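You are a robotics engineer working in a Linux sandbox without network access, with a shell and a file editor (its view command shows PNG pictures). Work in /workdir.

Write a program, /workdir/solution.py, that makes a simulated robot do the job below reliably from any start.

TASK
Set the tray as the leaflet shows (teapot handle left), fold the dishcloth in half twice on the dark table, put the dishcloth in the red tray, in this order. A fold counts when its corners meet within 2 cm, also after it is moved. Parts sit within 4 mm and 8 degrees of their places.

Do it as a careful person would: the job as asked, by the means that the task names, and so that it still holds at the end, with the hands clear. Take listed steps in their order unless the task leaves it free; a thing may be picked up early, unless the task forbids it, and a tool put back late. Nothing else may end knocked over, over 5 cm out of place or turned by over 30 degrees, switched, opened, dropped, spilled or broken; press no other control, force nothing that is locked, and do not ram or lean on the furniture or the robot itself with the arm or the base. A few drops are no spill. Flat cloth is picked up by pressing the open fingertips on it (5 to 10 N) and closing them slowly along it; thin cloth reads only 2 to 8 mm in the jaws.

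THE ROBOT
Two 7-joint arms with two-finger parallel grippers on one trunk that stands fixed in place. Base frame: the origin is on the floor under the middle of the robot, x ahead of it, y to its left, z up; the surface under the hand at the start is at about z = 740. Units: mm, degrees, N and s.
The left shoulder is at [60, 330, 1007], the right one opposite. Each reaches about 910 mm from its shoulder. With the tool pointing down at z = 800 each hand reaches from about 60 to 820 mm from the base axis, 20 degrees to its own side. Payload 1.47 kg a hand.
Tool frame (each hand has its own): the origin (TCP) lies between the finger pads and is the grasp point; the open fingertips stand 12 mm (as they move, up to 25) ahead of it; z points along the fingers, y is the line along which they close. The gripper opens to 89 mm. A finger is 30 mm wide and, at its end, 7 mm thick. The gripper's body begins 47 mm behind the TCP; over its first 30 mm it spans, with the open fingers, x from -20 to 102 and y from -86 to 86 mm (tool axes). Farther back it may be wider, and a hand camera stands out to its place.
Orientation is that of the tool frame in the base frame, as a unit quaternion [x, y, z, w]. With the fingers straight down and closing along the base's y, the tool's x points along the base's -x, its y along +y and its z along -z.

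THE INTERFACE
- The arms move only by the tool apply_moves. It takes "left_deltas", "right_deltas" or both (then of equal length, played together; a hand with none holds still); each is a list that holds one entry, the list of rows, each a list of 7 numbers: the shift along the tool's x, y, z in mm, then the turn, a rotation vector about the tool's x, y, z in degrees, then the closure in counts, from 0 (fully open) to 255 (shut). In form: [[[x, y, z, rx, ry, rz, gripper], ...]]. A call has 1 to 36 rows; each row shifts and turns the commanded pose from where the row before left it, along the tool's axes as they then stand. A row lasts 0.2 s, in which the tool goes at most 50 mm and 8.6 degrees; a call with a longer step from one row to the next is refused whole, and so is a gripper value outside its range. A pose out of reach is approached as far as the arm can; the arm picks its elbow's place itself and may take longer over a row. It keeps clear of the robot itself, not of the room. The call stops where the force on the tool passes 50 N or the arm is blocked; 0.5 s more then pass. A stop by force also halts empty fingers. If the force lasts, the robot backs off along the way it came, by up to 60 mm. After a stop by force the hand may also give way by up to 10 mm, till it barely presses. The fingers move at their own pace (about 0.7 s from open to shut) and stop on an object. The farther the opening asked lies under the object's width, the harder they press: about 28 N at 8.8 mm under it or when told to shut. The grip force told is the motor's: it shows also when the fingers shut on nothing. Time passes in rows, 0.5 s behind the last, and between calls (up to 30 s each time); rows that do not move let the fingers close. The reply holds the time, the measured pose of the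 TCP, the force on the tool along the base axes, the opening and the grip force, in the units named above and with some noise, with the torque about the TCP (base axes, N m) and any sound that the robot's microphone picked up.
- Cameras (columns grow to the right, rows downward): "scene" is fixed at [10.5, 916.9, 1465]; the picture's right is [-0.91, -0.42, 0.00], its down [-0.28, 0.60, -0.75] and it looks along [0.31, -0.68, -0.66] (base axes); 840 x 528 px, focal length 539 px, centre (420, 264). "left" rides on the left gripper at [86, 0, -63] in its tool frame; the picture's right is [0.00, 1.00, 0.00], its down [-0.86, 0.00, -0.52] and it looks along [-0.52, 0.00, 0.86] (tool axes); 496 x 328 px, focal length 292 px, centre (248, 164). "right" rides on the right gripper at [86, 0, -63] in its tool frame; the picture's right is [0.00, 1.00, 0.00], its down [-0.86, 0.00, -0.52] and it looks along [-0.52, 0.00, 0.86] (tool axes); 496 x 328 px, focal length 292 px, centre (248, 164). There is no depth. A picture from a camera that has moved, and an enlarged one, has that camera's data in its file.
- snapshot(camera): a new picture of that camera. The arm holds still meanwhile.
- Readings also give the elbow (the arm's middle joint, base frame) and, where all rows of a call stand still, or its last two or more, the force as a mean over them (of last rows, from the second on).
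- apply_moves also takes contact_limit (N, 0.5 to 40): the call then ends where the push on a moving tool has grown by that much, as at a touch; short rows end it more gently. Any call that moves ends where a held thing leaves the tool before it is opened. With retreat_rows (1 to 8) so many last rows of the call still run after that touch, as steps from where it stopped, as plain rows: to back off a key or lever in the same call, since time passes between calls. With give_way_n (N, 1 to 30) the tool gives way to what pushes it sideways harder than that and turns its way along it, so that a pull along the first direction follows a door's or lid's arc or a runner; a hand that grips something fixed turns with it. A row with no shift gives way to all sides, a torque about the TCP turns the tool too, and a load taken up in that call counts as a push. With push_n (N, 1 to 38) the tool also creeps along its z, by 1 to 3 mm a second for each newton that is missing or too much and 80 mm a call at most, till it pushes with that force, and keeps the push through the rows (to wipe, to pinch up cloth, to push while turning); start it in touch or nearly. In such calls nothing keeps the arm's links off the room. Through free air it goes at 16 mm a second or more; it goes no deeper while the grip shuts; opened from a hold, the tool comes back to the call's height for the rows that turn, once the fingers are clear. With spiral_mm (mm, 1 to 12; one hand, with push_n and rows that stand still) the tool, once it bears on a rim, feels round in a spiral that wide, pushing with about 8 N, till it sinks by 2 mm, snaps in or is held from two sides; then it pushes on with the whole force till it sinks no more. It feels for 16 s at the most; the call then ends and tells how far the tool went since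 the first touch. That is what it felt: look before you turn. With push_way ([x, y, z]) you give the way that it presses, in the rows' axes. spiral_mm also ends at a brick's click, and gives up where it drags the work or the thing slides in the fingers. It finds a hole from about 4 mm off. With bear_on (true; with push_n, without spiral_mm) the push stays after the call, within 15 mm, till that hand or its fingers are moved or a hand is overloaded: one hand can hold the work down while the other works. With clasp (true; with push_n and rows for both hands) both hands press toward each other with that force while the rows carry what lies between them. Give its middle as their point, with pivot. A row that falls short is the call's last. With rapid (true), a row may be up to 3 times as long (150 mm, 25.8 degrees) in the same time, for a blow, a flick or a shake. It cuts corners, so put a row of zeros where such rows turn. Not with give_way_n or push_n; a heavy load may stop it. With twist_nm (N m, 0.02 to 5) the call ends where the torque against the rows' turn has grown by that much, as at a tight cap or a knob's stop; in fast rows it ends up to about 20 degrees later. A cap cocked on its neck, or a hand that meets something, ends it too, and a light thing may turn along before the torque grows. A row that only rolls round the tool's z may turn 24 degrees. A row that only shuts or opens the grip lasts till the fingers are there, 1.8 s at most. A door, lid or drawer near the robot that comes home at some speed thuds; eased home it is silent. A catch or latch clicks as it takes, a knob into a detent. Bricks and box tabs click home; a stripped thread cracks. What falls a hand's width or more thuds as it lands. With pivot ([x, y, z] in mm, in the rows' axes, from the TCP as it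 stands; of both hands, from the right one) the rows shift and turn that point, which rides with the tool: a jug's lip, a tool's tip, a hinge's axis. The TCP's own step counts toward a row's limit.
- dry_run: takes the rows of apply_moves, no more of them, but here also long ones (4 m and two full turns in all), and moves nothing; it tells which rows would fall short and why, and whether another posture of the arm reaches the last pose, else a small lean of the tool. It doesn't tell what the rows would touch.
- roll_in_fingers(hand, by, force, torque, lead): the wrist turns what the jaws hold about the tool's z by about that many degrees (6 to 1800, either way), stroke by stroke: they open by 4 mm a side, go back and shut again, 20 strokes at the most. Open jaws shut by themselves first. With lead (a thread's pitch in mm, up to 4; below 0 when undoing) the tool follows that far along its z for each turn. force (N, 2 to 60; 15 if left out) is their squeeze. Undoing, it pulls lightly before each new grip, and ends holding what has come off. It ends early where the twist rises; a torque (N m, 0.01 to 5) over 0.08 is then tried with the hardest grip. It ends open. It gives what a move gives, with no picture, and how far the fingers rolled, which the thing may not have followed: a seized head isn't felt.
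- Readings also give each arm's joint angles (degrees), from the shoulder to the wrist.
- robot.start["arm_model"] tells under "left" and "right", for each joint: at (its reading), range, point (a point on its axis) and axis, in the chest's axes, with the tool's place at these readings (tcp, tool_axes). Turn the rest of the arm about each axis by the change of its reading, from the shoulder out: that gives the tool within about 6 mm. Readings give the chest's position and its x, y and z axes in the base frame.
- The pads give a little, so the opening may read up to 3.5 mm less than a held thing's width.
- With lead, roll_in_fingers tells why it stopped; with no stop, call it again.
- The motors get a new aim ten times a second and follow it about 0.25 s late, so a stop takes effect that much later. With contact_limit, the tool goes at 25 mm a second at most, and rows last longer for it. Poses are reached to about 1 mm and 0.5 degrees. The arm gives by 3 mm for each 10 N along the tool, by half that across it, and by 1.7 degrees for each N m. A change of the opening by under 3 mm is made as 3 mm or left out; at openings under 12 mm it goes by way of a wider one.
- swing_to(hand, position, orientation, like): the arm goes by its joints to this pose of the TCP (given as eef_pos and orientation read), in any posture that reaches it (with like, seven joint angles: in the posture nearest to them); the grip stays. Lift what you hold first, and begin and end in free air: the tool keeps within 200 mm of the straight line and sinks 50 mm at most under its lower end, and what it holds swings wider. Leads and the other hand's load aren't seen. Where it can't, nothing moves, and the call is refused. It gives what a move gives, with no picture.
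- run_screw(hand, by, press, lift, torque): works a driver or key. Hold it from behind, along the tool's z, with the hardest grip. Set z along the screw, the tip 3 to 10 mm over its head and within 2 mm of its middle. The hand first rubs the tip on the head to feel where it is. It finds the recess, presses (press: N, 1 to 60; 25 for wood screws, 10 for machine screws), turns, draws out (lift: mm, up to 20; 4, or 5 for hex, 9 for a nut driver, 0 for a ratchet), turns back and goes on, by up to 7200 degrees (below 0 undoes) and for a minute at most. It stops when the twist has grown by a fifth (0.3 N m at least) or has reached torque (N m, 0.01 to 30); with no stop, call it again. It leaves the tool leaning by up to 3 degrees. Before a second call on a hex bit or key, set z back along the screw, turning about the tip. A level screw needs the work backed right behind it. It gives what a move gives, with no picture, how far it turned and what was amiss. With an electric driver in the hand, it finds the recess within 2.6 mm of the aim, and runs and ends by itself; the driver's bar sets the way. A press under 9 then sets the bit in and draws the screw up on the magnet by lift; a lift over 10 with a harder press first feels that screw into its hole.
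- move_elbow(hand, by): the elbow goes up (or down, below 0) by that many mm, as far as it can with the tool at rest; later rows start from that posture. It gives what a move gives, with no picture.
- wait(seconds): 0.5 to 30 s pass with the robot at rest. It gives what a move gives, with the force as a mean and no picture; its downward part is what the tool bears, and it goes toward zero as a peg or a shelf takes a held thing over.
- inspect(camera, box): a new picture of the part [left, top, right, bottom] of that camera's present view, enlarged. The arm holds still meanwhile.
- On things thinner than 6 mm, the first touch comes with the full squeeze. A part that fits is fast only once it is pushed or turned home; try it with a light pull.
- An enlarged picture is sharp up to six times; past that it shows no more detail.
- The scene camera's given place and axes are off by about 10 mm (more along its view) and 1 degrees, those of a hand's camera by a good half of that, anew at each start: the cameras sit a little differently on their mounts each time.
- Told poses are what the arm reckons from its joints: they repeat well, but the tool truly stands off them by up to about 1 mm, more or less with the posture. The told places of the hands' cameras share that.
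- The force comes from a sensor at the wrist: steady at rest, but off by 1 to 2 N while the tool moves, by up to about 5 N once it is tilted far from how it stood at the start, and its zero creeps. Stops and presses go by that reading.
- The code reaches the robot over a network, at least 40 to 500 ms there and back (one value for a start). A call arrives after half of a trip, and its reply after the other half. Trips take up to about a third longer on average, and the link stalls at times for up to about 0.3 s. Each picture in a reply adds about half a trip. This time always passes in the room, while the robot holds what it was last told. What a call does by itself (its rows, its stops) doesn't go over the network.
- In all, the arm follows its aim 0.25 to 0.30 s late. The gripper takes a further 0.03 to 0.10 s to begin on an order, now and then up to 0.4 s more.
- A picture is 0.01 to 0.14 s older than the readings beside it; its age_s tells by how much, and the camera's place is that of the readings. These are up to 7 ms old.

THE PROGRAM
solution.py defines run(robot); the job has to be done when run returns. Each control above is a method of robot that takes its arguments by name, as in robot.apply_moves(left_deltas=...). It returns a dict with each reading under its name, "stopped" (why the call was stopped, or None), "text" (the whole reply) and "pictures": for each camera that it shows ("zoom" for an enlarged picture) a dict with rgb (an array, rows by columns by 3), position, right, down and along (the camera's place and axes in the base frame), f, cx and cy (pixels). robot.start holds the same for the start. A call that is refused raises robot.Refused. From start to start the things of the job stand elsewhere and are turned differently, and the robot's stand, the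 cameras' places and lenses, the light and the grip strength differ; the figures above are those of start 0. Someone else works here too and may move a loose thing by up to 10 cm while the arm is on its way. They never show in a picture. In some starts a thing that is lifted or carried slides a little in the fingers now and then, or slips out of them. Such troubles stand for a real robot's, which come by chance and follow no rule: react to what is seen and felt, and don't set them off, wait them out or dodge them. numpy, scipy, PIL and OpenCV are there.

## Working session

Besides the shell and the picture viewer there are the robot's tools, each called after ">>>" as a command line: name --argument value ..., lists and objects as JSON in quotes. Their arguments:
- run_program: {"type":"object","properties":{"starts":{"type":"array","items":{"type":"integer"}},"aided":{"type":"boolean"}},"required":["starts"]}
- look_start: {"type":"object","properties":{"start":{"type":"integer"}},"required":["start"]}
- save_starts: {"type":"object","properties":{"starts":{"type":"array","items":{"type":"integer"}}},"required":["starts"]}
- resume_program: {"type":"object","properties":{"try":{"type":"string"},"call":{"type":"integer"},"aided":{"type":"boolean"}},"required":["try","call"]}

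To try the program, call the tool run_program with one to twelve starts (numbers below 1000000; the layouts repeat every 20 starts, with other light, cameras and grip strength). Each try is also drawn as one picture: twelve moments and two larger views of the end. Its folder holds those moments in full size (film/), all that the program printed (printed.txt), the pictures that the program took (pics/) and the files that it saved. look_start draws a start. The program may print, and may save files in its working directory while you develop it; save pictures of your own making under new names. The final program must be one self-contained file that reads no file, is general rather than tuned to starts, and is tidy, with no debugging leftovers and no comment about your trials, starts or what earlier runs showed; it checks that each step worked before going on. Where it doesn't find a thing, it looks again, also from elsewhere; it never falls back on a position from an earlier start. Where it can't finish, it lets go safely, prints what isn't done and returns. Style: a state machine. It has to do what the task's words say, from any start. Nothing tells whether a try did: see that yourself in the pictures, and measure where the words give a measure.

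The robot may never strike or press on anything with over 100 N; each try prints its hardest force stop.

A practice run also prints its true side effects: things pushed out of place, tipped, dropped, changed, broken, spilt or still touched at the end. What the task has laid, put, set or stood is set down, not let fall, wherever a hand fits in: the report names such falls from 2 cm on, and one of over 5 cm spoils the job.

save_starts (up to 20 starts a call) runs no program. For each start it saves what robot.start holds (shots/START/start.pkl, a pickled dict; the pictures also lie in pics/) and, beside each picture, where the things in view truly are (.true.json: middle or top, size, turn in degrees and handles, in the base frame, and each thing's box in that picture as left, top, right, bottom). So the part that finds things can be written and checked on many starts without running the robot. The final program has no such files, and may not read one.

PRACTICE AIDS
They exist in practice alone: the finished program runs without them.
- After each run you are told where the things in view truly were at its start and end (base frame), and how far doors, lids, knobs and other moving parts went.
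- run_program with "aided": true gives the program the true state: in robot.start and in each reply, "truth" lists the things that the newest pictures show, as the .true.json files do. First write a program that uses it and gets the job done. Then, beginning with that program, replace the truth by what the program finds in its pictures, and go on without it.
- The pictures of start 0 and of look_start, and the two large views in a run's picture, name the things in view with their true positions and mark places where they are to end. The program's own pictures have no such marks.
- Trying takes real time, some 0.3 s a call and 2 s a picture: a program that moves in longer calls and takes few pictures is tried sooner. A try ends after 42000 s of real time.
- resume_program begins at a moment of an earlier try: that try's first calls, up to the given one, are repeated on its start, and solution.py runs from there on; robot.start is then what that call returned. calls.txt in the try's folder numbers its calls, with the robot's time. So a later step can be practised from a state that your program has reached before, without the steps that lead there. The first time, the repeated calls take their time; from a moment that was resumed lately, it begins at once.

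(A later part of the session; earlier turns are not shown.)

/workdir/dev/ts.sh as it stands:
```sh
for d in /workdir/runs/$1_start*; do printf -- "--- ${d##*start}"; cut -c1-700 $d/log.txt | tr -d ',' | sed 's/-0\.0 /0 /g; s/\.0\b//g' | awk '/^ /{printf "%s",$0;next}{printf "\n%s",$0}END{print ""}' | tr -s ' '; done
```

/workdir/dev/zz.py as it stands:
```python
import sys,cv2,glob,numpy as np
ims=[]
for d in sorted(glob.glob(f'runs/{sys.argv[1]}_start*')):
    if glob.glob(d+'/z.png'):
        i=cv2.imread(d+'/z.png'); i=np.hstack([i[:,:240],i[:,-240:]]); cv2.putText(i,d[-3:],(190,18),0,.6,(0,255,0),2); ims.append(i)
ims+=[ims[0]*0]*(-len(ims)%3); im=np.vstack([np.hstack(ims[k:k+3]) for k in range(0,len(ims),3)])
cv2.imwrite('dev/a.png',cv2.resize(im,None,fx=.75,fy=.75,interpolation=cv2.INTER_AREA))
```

>>> run_program --starts '[137,138,139,140,141,142,143,144]' --aided true

```text
start 137: the program ran to its end; ended at 844 s after 458 calls; force stops 0; side effects: none; picture: runs/062_start137/film.png
truly, at the start (base frame, mm): clay teapot middle [320.0, 373.0, 772.0], turned 178.0 degrees; tea strainer middle [251.0, 240.0, 758.0], turned 31.0 degrees; teapot lid middle [259.0, 61.0, 756.0], turned 88.0 degrees; green tea caddy middle [299.0, 145.0, 775.0], turned 61.0 degrees; caddy lid middle [342.0, 68.0, 750.0], turned 90.0 degrees; tasting cup middle [366.0, 506.0, 765.0], turned -35.0 degrees; tasting cup middle [478.0, 514.0, 765.0], turned -155.0 degrees; tasting cup middle [459.0, 422.0, 765.0], turned -156.0 degrees; tasting cup middle [706.0, 375.0, 765.0], turned 77.0 degrees; dishcloth middle [437.0, -129.0, 741.0], its own corners [[260.0, 13.0, 741.0], [261.0, -261.0, 741.0], [605.0, -265.0, 741.0], [603.0, 9.0, 742.0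]], 100% lying open; dark table top [530.0, 0.0, 740.0], turned -90.0 degrees; bamboo tea tray middle [485.0, 225.0, 748.0], turned -90.0 degrees; tea tray leaflet middle [718.0, 90.0, 873.0], turned -96.0 degrees; red tray middle [400.0, -400.0, 755.0], turned -90.0 degrees
truly, at the end (base frame, mm): clay teapot middle [532.0, 272.0, 780.0], turned -179.0 degrees; tea strainer middle [520.0, 245.0, 796.0], turned -69.0 degrees; teapot lid middle [519.0, 244.0, 823.0], turned 168.0 degrees; green tea caddy middle [526.0, 137.0, 783.0], turned 40.0 degrees; caddy lid middle [526.0, 137.0, 814.0], turned 102.0 degrees; tasting cup middle [434.0, 193.0, 773.0], turned -164.0 degrees; tasting cup middle [433.0, 257.0, 773.0], turned 131.0 degrees; tasting cup middle [434.0, 130.0, 773.0], turned 168.0 degrees; tasting cup middle [434.0, 321.0, 773.0], turned 66.0 degrees; dishcloth middle [437.0, -129.0, 741.0], its own corners [[260.0, 13.0, 741.0], [261.0, -261.0, 741.0], [605.0, -265.0, 741.0], [604.0, 8.0, 742.0]], 100% lying open; dark table top [530.0, 0.0, 740.0], turned -90.0 degrees; towel basket top [400.0, -400.0, 745.0], turned -90.0 degrees; red tray middle [400.0, -400.0, 755.0], turned -90.0 degrees; bamboo tea tray middle [485.0, 225.0, 748.0], turned -90.0 degrees
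grip: the caddy is not where it was
set_down: the caddy did not go into its place
grip: the fingers met something above the cup
assess: the dishcloth was not seen whole
assess: the dishcloth was not seen whole
assess: the dishcloth was not seen whole
assess: the dishcloth was not seen whole
assess: the dishcloth was not seen whole
assess: the dishcloth was not seen whole
assess: the dishcloth was not seen whole
Not done: the first fold's corners do not meet; the second fold's corners do not meet; the dishcloth is not in the red tray.

start 138: the program ran to its end; ended at 509 s after 275 calls; force stops 0; side effects: none; picture: runs/062_start138/film.png
truly, at the start (base frame, mm): clay teapot middle [393.0, 223.0, 772.0], turned -93.0 degrees; tea strainer middle [355.0, 73.0, 758.0], turned 76.0 degrees; teapot lid middle [366.0, -45.0, 756.0], turned 94.0 degrees; green tea caddy middle [455.0, 119.0, 775.0], turned 0.0 degrees; caddy lid middle [442.0, -32.0, 750.0], turned 90.0 degrees; tasting cup middle [500.0, 327.0, 765.0], turned 2.0 degrees; tasting cup middle [337.0, 438.0, 765.0], turned -24.0 degrees; tasting cup middle [567.0, 440.0, 765.0], turned 68.0 degrees; tasting cup middle [484.0, 415.0, 765.0], turned -104.0 degrees; dishcloth middle [469.0, -234.0, 741.0], its own corners [[301.0, -83.0, 741.0], [287.0, -356.0, 741.0], [630.0, -379.0, 741.0], [643.0, -105.0, 742.0]], 100% lying open; dark table top [630.0, -100.0, 740.0], turned -90.0 degrees; towel basket top [500.0, -500.0, 745.0], turned -90.0 degrees; bamboo tea tray middle [585.0, 125.0, 748.0], turned -90.0 degrees; red tray middle [500.0, -500.0, 755.0], turned -90.0 degrees; tea tray leaflet middle [824.0, 104.0, 873.0], turned -81.0 degrees
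truly, at the end (base frame, mm): clay teapot middle [632.0, 172.0, 780.0], turned -179.0 degrees; green tea caddy middle [626.0, 37.0, 783.0], turned -9.0 degrees; caddy lid middle [626.0, 37.0, 814.0], turned 92.0 degrees; tasting cup middle [533.0, 30.0, 773.0], turned -29.0 degrees; tasting cup middle [533.0, 221.0, 773.0], turned 47.0 degrees; tasting cup middle [533.0, 158.0, 773.0], turned 8.0 degrees; tasting cup middle [533.0, 94.0, 773.0], turned 146.0 degrees; dishcloth middle [505.0, -467.0, 754.0], its own corners [[434.0, -404.0, 786.0], [443.0, -410.0, 784.0], [422.0, -432.0, 751.0], [449.0, -399.0, 784.0]], 26% lying open; dark table top [630.0, -100.0, 740.0], turned -90.0 degrees; towel basket top [500.0, -500.0, 745.0], turned -90.0 degrees; red tray middle [500.0, -500.0, 755.0], turned -90.0 degrees; red end cap middle [500.0, 685.0, 753.0], turned 90.0 degrees; orange offer flag middle [580.0, 700.0, 773.0], turned -90.0 degrees; bamboo tea tray middle [585.0, 125.0, 748.0], turned -90.0 degrees
Not done: the second fold's corners do not meet; the dishcloth is not in the red tray.

start 139: the program ran to its end; ended at 489 s after 228 calls; force stops 0; side effects: none; picture: runs/062_start139/film.png
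truly, at the start (base frame, mm): clay teapot middle [387.0, 286.0, 772.0], turned 165.0 degrees; tea strainer middle [362.0, 157.0, 758.0], turned 91.0 degrees; teapot lid middle [331.0, 69.0, 756.0], turned 98.0 degrees; green tea caddy middle [448.0, 158.0, 775.0], turned 94.0 degrees; caddy lid middle [415.0, 41.0, 750.0], turned -2.0 degrees; tasting cup middle [335.0, 411.0, 765.0], turned 88.0 degrees; tasting cup middle [352.0, 527.0, 765.0], turned -109.0 degrees; tasting cup middle [557.0, 455.0, 765.0], turned -63.0 degrees; tasting cup middle [702.0, 424.0, 765.0], turned -118.0 degrees; dishcloth middle [489.0, -125.0, 741.0], its own corners [[316.0, 20.0, 741.0], [311.0, -253.0, 741.0], [654.0, -264.0, 741.0], [659.0, 9.0, 742.0]], 100% lying open; dark table top [630.0, 0.0, 740.0], turned -90.0 degrees; towel basket top [500.0, -400.0, 745.0], turned -90.0 degrees; bamboo tea tray middle [585.0, 225.0, 748.0], turned -90.0 degrees; red tray middle [500.0, -400.0, 755.0], turned -90.0 degrees
truly, at the end (base frame, mm): clay teapot middle [545.0, 285.0, 774.0], turned 166.0 degrees; tea strainer middle [362.0, 157.0, 758.0], turned 91.0 degrees; teapot lid middle [331.0, 69.0, 756.0], turned 98.0 degrees; green tea caddy middle [448.0, 158.0, 775.0], turned 94.0 degrees; caddy lid middle [415.0, 41.0, 750.0], turned -2.0 degrees; tasting cup middle [335.0, 411.0, 765.0], turned 88.0 degrees; tasting cup middle [352.0, 527.0, 765.0], turned -109.0 degrees; tasting cup middle [557.0, 455.0, 765.0], turned -63.0 degrees; tasting cup middle [702.0, 424.0, 765.0], turned -118.0 degrees; dishcloth middle [489.0, -125.0, 741.0], its own corners [[316.0, 20.0, 741.0], [311.0, -253.0, 741.0], [654.0, -264.0, 741.0], [659.0, 9.0, 742.0]], 100% lying open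; dark table top [630.0, 0.0, 740.0], turned -90.0 degrees; towel basket top [500.0, -400.0, 745.0], turned -90.0 degrees; red tray middle [500.0, -400.0, 755.0], turned -90.0 degrees; bamboo tea tray middle [585.0, 225.0, 748.0], turned -90.0 degrees
carry: a move did not get through (stopped in row 16 (left hand): the held thing left the tool; the commanded pose is now the measured one)
survey: the teapot was not found
survey: the teapot was not found
survey: the teapot was not found
survey: the teapot was not found
survey: the teapot was not found
survey: the teapot was not found
Not done: the teapot is not set; the strainer is not set; the teapot lid is not set; the caddy is not set; the caddy lid is not set; the cup is not set; the cup is not set; the cup is not set; the cup is not set; the first fold's corners do not meet; the second fold's corners do not meet; the dishcloth is not in the red tray.

start 140: the program ran to its end; ended at 549 s after 296 calls; force stops 0; side effects: none; picture: runs/062_start140/film.png
truly, at the start (base frame, mm): clay teapot middle [306.0, 307.0, 772.0], turned 4.0 degrees; tea strainer middle [249.0, 138.0, 758.0], turned 90.0 degrees; teapot lid middle [247.0, 55.0, 756.0], turned 78.0 degrees; green tea caddy middle [328.0, 167.0, 775.0], turned 87.0 degrees; caddy lid middle [338.0, 66.0, 750.0], turned 70.0 degrees; tasting cup middle [541.0, 436.0, 765.0], turned 134.0 degrees; tasting cup middle [256.0, 472.0, 765.0], turned -59.0 degrees; tasting cup middle [371.0, 447.0, 765.0], turned 74.0 degrees; tasting cup middle [432.0, 537.0, 765.0], turned -119.0 degrees; dishcloth middle [378.0, -134.0, 741.0], its own corners [[205.0, 13.0, 741.0], [200.0, -261.0, 741.0], [543.0, -273.0, 741.0], [548.0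, 1.0, 742.0]], 100% lying open; dark table top [530.0, 0.0, 740.0], turned -90.0 degrees; towel basket top [400.0, -400.0, 745.0], turned -90.0 degrees; bamboo tea tray middle [485.0, 225.0, 748.0], turned -90.0 degrees; tea tray leaflet middle [755.0, 148.0, 873.0], turned -90.0 degrees
truly, at the end (base frame, mm): clay teapot middle [531.0, 271.0, 780.0], turned 179.0 degrees; tea strainer middle [518.0, 245.0, 796.0], turned 95.0 degrees; teapot lid middle [518.0, 244.0, 823.0], turned 137.0 degrees; green tea caddy middle [525.0, 136.0, 783.0], turned 78.0 degrees; caddy lid middle [525.0, 136.0, 814.0], turned 80.0 degrees; tasting cup middle [432.0, 193.0, 773.0], turned 25.0 degrees; tasting cup middle [434.0, 321.0, 773.0], turned -9.0 degrees; tasting cup middle [432.0, 129.0, 773.0], turned 22.0 degrees; tasting cup middle [433.0, 258.0, 773.0], turned -19.0 degrees; dishcloth middle [402.0, -384.0, 754.0], its own corners [[320.0, -327.0, 748.0], [334.0, -306.0, 760.0], [331.0, -319.0, 756.0], [330.0, -329.0, 746.0]], 25% lying open; dark table top [530.0, 0.0, 740.0], turned -90.0 degrees; towel basket top [400.0, -400.0, 745.0], turned -90.0 degrees; red tray middle [400.0, -400.0, 755.0], turned -90.0 degrees; bamboo tea tray middle [485.0, 225.0, 748.0], turned -90.0 degrees
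Done.

start 141: the program ran to its end; ended at 862 s after 386 calls; force stops 0; side effects: none; picture: runs/062_start141/film.png
truly, at the start (base frame, mm): clay teapot middle [367.0, 294.0, 772.0], turned 1.0 degrees; tea strainer middle [361.0, 162.0, 758.0], turned 104.0 degrees; teapot lid middle [327.0, 77.0, 756.0], turned 90.0 degrees; green tea caddy middle [452.0, 164.0, 775.0], turned 94.0 degrees; caddy lid middle [431.0, 60.0, 750.0], turned 97.0 degrees; tasting cup middle [380.0, 542.0, 765.0], turned 46.0 degrees; tasting cup middle [772.0, 397.0, 765.0], turned 54.0 degrees; tasting cup middle [527.0, 416.0, 765.0], turned 47.0 degrees; tasting cup middle [376.0, 451.0, 765.0], turned -14.0 degrees; dishcloth middle [466.0, -130.0, 741.0], its own corners [[286.0, 7.0, 741.0], [295.0, -266.0, 741.0], [638.0, -261.0, 741.0], [629.0, 12.0, 742.0]], 100% lying open; dark table top [630.0, 0.0, 740.0], turned -90.0 degrees; towel basket top [500.0, -400.0, 745.0], turned -90.0 degrees; bamboo tea tray middle [585.0, 225.0, 748.0], turned -90.0 degrees; tea tray leaflet middle [824.0, 121.0, 873.0], turned -94.0 degrees; red tray middle [500.0, -400.0, 755.0], turned -90.0 degrees
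truly, at the end (base frame, mm): clay teapot middle [634.0, 271.0, 780.0], turned 174.0 degrees; teapot lid middle [619.0, 245.0, 823.0], turned 120.0 degrees; green tea caddy middle [626.0, 136.0, 783.0], turned 74.0 degrees; caddy lid middle [626.0, 136.0, 814.0], turned 117.0 degrees; tasting cup middle [532.0, 321.0, 773.0], turned 107.0 degrees; tasting cup middle [533.0, 258.0, 773.0], turned 54.0 degrees; tasting cup middle [532.0, 129.0, 773.0], turned 17.0 degrees; tasting cup middle [533.0, 194.0, 773.0], turned -144.0 degrees; dishcloth middle [503.0, -365.0, 754.0], its own corners [[429.0, -304.0, 784.0], [440.0, -312.0, 785.0], [438.0, -318.0, 755.0], [440.0, -303.0, 783.0]], 26% lying open; dark table top [630.0, 0.0, 740.0], turned -90.0 degrees; towel basket top [500.0, -400.0, 745.0], turned -90.0 degrees; red tray middle [500.0, -400.0, 755.0], turned -90.0 degrees; bamboo tea tray middle [585.0, 225.0, 748.0], turned -90.0 degrees
check_in_tray: the dishcloth was not seen whole
assess: the dishcloth was not seen whole
assess: the dishcloth was not seen whole
assess: the dishcloth was not seen whole
assess: the dishcloth was not seen whole
assess: the dishcloth was not seen whole
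assess: the dishcloth was not seen whole
Not done: the dishcloth is not in the red tray.

start 142: the program ran to its end; ended at 651 s after 361 calls; force stops 0; side effects: none; picture: runs/062_start142/film.png
truly, at the start (base frame, mm): clay teapot middle [375.0, 211.0, 772.0], turned -2.0 degrees; tea strainer middle [344.0, 62.0, 758.0], turned 84.0 degrees; teapot lid middle [353.0, -33.0, 756.0], turned 116.0 degrees; green tea caddy middle [441.0, 55.0, 775.0], turned 96.0 degrees; caddy lid middle [507.0, -53.0, 750.0], turned 87.0 degrees; tasting cup middle [590.0, 319.0, 765.0], turned 133.0 degrees; tasting cup middle [591.0, 432.0, 765.0], turned -9.0 degrees; tasting cup middle [502.0, 367.0, 765.0], turned 27.0 degrees; tasting cup middle [339.0, 375.0, 765.0], turned -117.0 degrees; dishcloth middle [491.0, -248.0, 741.0], its own corners [[317.0, -104.0, 741.0], [314.0, -377.0, 741.0], [657.0, -386.0, 741.0], [660.0, -112.0, 742.0]], 100% lying open; dark table top [630.0, -100.0, 740.0], turned -90.0 degrees; towel basket top [500.0, -500.0, 745.0], turned -90.0 degrees; red tray middle [500.0, -500.0, 755.0], turned -90.0 degrees; bamboo tea tray middle [585.0, 125.0, 748.0], turned -90.0 degrees
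truly, at the end (base frame, mm): clay teapot middle [632.0, 172.0, 780.0], turned 179.0 degrees; green tea caddy middle [626.0, 37.0, 783.0], turned 77.0 degrees; caddy lid middle [626.0, 37.0, 814.0], turned 137.0 degrees; tasting cup middle [534.0, 29.0, 773.0], turned 102.0 degrees; tasting cup middle [533.0, 157.0, 773.0], turned -69.0 degrees; tasting cup middle [534.0, 94.0, 773.0], turned -83.0 degrees; tasting cup middle [533.0, 222.0, 773.0], turned -37.0 degrees; dishcloth middle [502.0, -486.0, 753.0], its own corners [[427.0, -418.0, 747.0], [445.0, -406.0, 763.0], [432.0, -417.0, 753.0], [443.0, -412.0, 746.0]], 26% lying open; dark table top [630.0, -100.0, 740.0], turned -90.0 degrees; red tray middle [500.0, -500.0, 755.0], turned -90.0 degrees; red end cap middle [500.0, 685.0, 753.0], turned 90.0 degrees; orange offer flag middle [580.0, 700.0, 773.0], turned -90.0 degrees; red end cap middle [500.0, 740.0, 753.0], turned 90.0 degrees; bamboo tea tray middle [585.0, 125.0, 748.0], turned -90.0 degrees
carry: a move did not get through (stopped in row 7 (left hand): the held thing left the tool; the commanded pose is now the measured one)
carry: a move did not get through (stopped in row 10 (left hand): the held thing left the tool; the commanded pose is now the measured one)
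take_edge: the fingers did not get both plies of the dishcloth
Not done: the second fold's corners do not meet.

start 143: the program ran to its end; ended at 493 s after 281 calls; force stops 0; side effects: none; picture: runs/062_start143/film.png
truly, at the start (base frame, mm): clay teapot middle [343.0, 243.0, 772.0], turned 0.0 degrees; tea strainer middle [280.0, 108.0, 758.0], turned 87.0 degrees; teapot lid middle [292.0, 17.0, 756.0], turned 76.0 degrees; green tea caddy middle [379.0, 102.0, 775.0], turned -90.0 degrees; caddy lid middle [397.0, 19.0, 750.0], turned 89.0 degrees; tasting cup middle [561.0, 428.0, 765.0], turned 93.0 degrees; tasting cup middle [354.0, 486.0, 765.0], turned -78.0 degrees; tasting cup middle [367.0, 405.0, 765.0], turned -51.0 degrees; tasting cup middle [637.0, 383.0, 765.0], turned -152.0 degrees; dishcloth middle [498.0, -190.0, 741.0], its own corners [[325.0, -43.0, 741.0], [320.0, -317.0, 741.0], [663.0, -329.0, 741.0], [668.0, -55.0, 742.0]], 100% lying open; dark table top [580.0, -50.0, 740.0], turned -90.0 degrees; towel basket top [450.0, -450.0, 745.0], turned -90.0 degrees; bamboo tea tray middle [535.0, 175.0, 748.0], turned -90.0 degrees; tea tray leaflet middle [799.0, 195.0, 873.0], turned -89.0 degrees; red tray middle [450.0, -450.0, 755.0], turned -90.0 degrees
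truly, at the end (base frame, mm): clay teapot middle [582.0, 221.0, 780.0], turned 179.0 degrees; teapot lid middle [569.0, 195.0, 823.0], turned 156.0 degrees; green tea caddy middle [576.0, 87.0, 783.0], turned -91.0 degrees; caddy lid middle [577.0, 87.0, 814.0], turned 78.0 degrees; tasting cup middle [483.0, 206.0, 773.0], turned 32.0 degrees; tasting cup middle [483.0, 272.0, 773.0], turned -18.0 degrees; tasting cup middle [483.0, 142.0, 773.0], turned 159.0 degrees; tasting cup middle [483.0, 78.0, 773.0], turned 47.0 degrees; dishcloth middle [453.0, -425.0, 752.0], its own corners [[378.0, -356.0, 766.0], [378.0, -374.0, 755.0], [376.0, -377.0, 758.0], [400.0, -348.0, 786.0]], 26% lying open; dark table top [580.0, -50.0, 740.0], turned -90.0 degrees; towel basket top [450.0, -450.0, 745.0], turned -90.0 degrees; red tray middle [450.0, -450.0, 755.0], turned -90.0 degrees; bamboo tea tray middle [535.0, 175.0, 748.0], turned -90.0 degrees
Not done: the second fold's corners do not meet; the dishcloth is not in the red tray.

start 144: the program ran to its end; ended at 559 s after 329 calls; force stops 0; side effects: none; picture: runs/062_start144/film.png
truly, at the start (base frame, mm): clay teapot middle [306.0, 282.0, 772.0], turned 1.0 degrees; tea strainer middle [260.0, 161.0, 758.0], turned 88.0 degrees; teapot lid middle [259.0, 69.0, 756.0], turned 83.0 degrees; green tea caddy middle [342.0, 138.0, 775.0], turned 87.0 degrees; caddy lid middle [339.0, 51.0, 750.0], turned 96.0 degrees; tasting cup middle [383.0, 508.0, 765.0], turned -138.0 degrees; tasting cup middle [430.0, 422.0, 765.0], turned 107.0 degrees; tasting cup middle [284.0, 417.0, 765.0], turned 106.0 degrees; tasting cup middle [510.0, 487.0, 765.0], turned 70.0 degrees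; dishcloth middle [372.0, -136.0, 741.0], its own corners [[195.0, 4.0, 741.0], [198.0, -269.0, 741.0], [541.0, -270.0, 741.0], [537.0, 3.0, 742.0]], 100% lying open; dark table top [530.0, 0.0, 740.0], turned -90.0 degrees; bamboo tea tray middle [485.0, 225.0, 748.0], turned -90.0 degrees; tea tray leaflet middle [685.0, 293.0, 873.0], turned -90.0 degrees; red tray middle [400.0, -400.0, 755.0], turned -90.0 degrees
truly, at the end (base frame, mm): clay teapot middle [533.0, 271.0, 780.0], turned 179.0 degrees; teapot lid middle [520.0, 245.0, 823.0], turned -177.0 degrees; green tea caddy middle [526.0, 137.0, 783.0], turned 48.0 degrees; caddy lid middle [526.0, 137.0, 814.0], turned 126.0 degrees; tasting cup middle [432.0, 320.0, 773.0], turned -78.0 degrees; tasting cup middle [434.0, 129.0, 773.0], turned 67.0 degrees; tasting cup middle [434.0, 193.0, 773.0], turned -14.0 degrees; tasting cup middle [432.0, 257.0, 773.0], turned 1.0 degrees; dishcloth middle [402.0, -380.0, 750.0], its own corners [[327.0, -306.0, 762.0], [335.0, -307.0, 763.0], [333.0, -321.0, 759.0], [338.0, -306.0, 755.0]], 27% lying open; dark table top [530.0, 0.0, 740.0], turned -90.0 degrees; towel basket top [400.0, -400.0, 745.0], turned -90.0 degrees; red tray middle [400.0, -400.0, 755.0], turned -90.0 degrees; bamboo tea tray middle [485.0, 225.0, 748.0], turned -90.0 degrees; tea tray leaflet middle [685.0, 293.0, 873.0], turned -90.0 degrees
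review: the caddy lid no longer sits in its place
Done.
```

```bash
cd /workdir && sh dev/ts.sh 062; python3 dev/zz.py 062
```

```text
--- 137
TROUBLE grip the caddy is not where it was 162 pic 29 66.8 88.8 [-18.9 -87.7 0 0]
TROUBLE set_down the caddy did not go into its place 318 pic 48 50.1 88.8 [-206.4 97 -31 0]
TROUBLE grip the fingers met something above the cup 546 pic 90 64.7 88.8 [0 1.3 0 0]
TEA 651 [0 5 0 3 3 7 3 7 7 7 8 8 8 8 8 7 7 8 -3 0 0 0 0 0 0] [0.9 1.2 2.2]
TROUBLE assess the dishcloth was not seen whole 687 pic 120 88.8 88.8 [410.2 314.8]
TROUBLE assess the dishcloth was not seen whole 712 pic 125 88.8 88.8 [410.2 313.7]
TROUBLE assess the dishcloth was not seen whole 738 pic 130 88.8 88.8 [411.5 313.4]
TROUBLE assess the dishcloth was not seen whole 763 pic 135 88.8 88.8 [410.1 313.9]
TROUBLE assess the dishcloth was not seen whole 788 pic 140 88.8 88.8 [410.2 313.7]
TROUBLE assess the dishcloth was not seen whole 813 pic 145 88.8 88.8 [409.3 315]
TROUBLE assess the dishcloth was not seen whole 838 pic 150 88.8 88.8 [410.2 313.8]
--- 138
TEA 312 [0 4 0 0 9 0 0 0 0] [0.9 1.6 2]
e1 [-2 1 -11 2] [178 285] w 6 5.6 l-3/2 r7 l0/0 r-3 down(-2 4) 3 -48 19|4 -48 11|11 -2 -2 sw1(0 0) 7 -1 13|6 -6 11|12 -2 -1
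STACK(1 -1) 7 0 10|5 -9 13|11 -2 -1 max 16 11 sz 181 140 st -3 7 w 0 10.4
_TRAY 9 -6 -2|-12 -28 -35|15 5 -2 max 53 42 sz 185 145 st 3 35 UNNEAT
--- 139
TROUBLE carry a move did not get through (stopped in row 16 (left hand): the held thing left the tool; t 70 pic 13 55.6 88.7 [-0.2 -0.8 0 -1 0]
TROUBLE survey the teapot was not found 139 pic 28 88.7 88.7 [-159 -0.1 49 -3 40]
TROUBLE survey the teapot was not found 208 pic 43 88.7 88.7 [-159 -0.1 49 -3 40]
TROUBLE survey the teapot was not found 277 pic 58 88.7 88.7 [-159 -0.1 49 -3 40]
TROUBLE survey the teapot was not found 346 pic 73 88.7 88.7 [-159 -0.1 49 -3 40]
TROUBLE survey the teapot was not found 415 pic 88 88.7 88.7 [-159 -0.1 49 -3 40]
TROUBLE survey the teapot was not found 482 pic 103 88.7 88.7 [-159 -0.1 49 -3 40]
--- 140
slide cup 38 [0 0 0] err [-1.2 -0.1 -2.7 0]
TEA 313 [0 3 0 0 8 -3 0 0 5 0] [0.9 1.2 2.5]
e1 [0 2 -8 2] [177 282] w 4.3 3.5 l0/2 r2 l0/0 r-1 down(-1 1) 15 -47 22|19 -45 13|9 -4 -2 sw1(0 0) 13 17 16|16 5 12|9 -4 -2
STACK(0 -1) 15 27 10|14 6 9|9 -4 -2 max 33 31 sz 176 153 st -1 19 w 0 10.1
_TRAY 13 26 8|10 7 11|10 -2 -2 max 30 29 sz 183 146 st 3 19 
_TRAY(0 1) 14 25 9|11 7 11|11 -2 -2 max 30 28 sz 181 147 st 3 17 
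_TRAY(1 2) 13 23 11|11 8 9|10 -2 -2 max 28 26 sz 180 147 st 3 16 
_TRAY(0 2) 14 21 12|11 8 8|10 -2 -2 max 27 25 sz 182 146 st 3 14 
--- 141
slide teapot 16 [0 0 0] err [0.8 -0.1 3.4 3 2]
TEA 427 [1 4 0 0 7 0 0 0 5 5 5 5 0] [0.9 1 2.9]
e1 [-5 1 -11 3] [178 284] w 6.4 12.9 l11/6 r-5 l-1/0 r-1 down(12 6) 3 -47 16|9 -47 12|11 -3 -2 sw1(-7 -4) 6 7 16|10 -4 12|11 -2 -1
STACK(-13 -15) 2 13 8|9 0 11|12 3 -2 max 17 14 sz 178 147 st -8 12 w 0 11.2
TROUBLE check_in_tray the dishcloth was not seen whole 661 pic 83 0 88.8 [177.8 147.1]
_TRAY 11 -8 1|9 -14 -29|11 1 -1 max 33 16 sz 178 147 st -8 12 
TROUBLE assess the dishcloth was not seen whole 693 pic 89 0 88.8 [160.2 138.3]
TROUBLE assess the dishcloth was not seen whole 724 pic 95 0 88.8 [179.3 138.3]
TROUBLE assess the dishcloth was not seen whole 756 pic 101 0 88.8 [161.1 137.8]
TROUBLE assess the dishcloth was not seen whole 788 pic 107 0 88.8 [161.2 137.9]
TROUBLE assess the dishcloth was not seen whole 819 pic 113 0 88.8 [161 138.3]
TROUBLE assess the dishcloth was not seen whole 852 pic 119 0 88.8 [178.9 137.9]
--- 142
TROUBLE carry a move did not get through (stopped in row 7 (left hand): the held thing left the tool; th 67 pic 13 58 88.8 [-1 0.6 0 1 0]
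TROUBLE carry a move did not get through (stopped in row 10 (left hand): the held thing left the tool; t 158 pic 31 48 88.8 [0.5 -0.1 0 0]
TEA 414 [0 5 0 0 0 0 0 0 0] [0.8 1.3 2.6]
e1 [15 -12 -29 9] [181 285]
BAD 2.3 5.2(-3 0) 18 -222 10|15 -250 15|30 -8 -2 max 250 250
TROUBLE take_edge the fingers did not get both plies of the dishcloth 509 pic 94 53.2 53.2 [181.4 285.5]
e1 [5 10 -30 8] [182 279] w 4 4.8 l-6/6 r18 l0/1 r-4 down(-4 10) 22 -38 27|16 -39 8|30 -9 -4 sw1(0 1) 21 21 12|13 5 12|30 -10 -4
STACK(-9 -13) 13 30 8|10 8 13|31 -1 -4 max 37 35 sz 188 157 st 3 21 UNNEAT w 0 8.1
_TRAY 18 12 16|5 1 6|16 6 -1 max 26 21 sz 180 141 st 9 11 
--- 143
TEA 308 [1 5 0 0 4 0 1 0 0] [0.8 0.8 0.9]
e1 [-3 2 -9 4] [178 287] w 5.5 12.9 l6/4 r-2 l0/0 r? down(7 8) 6 -49 18|9 -50 12|9 -5 -2 sw1(-3 -1) 9 -5 10|7 -10 9|10 -4 -2
STACK(-1 -1) 9 -6 9|8 -13 13|10 -3 -2 max 20 15 sz 178 142 st -5 9 w 0 12.4
_TRAY 0 -18 -11|-2 -21 -8|22 8 20 max 46 37 sz 185 146 st 16 34 UNNEAT
--- 144
TROUBLE review the caddy lid no longer sits in its place 306 pic 59 88.8 88.8 [0.9 0.4 0 0]
TEA 340 [0 3 0 0 6 0 0 0 0 0] [0.8 1.7 3.4]
e1 [-7 2 -12 4] [180 288] w 7.9 12.5 l-1/-2 r4 l? r-2 down(0 4) 5 -52 19|10 -51 14|11 -5 -2 sw1(-1 -1) 9 -4 14|13 -10 11|12 -4 -1
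STACK(1 0) 8 -2 9|12 -11 10|11 -4 -1 max 19 16 sz 179 141 st -11 10 w 0 10.9
_TRAY 8 -1 1|6 -16 -4|11 0 -7 max 17 17 sz 183 143 st -7 19 UNNEAT
_TRAY(0 0) 8 -1 1|6 -16 -4|11 0 -7 max 17 17 sz 185 143 st -7 18 
_TRAY(0 0) 8 -1 1|6 -16 -4|11 0 -7 max 17 17 sz 187 144 st -7 18 
_TRAY(0 0) 8 -1 1|6 -15 -3|11 0 -7 max 16 16 sz 184 139 st -7 17 
```

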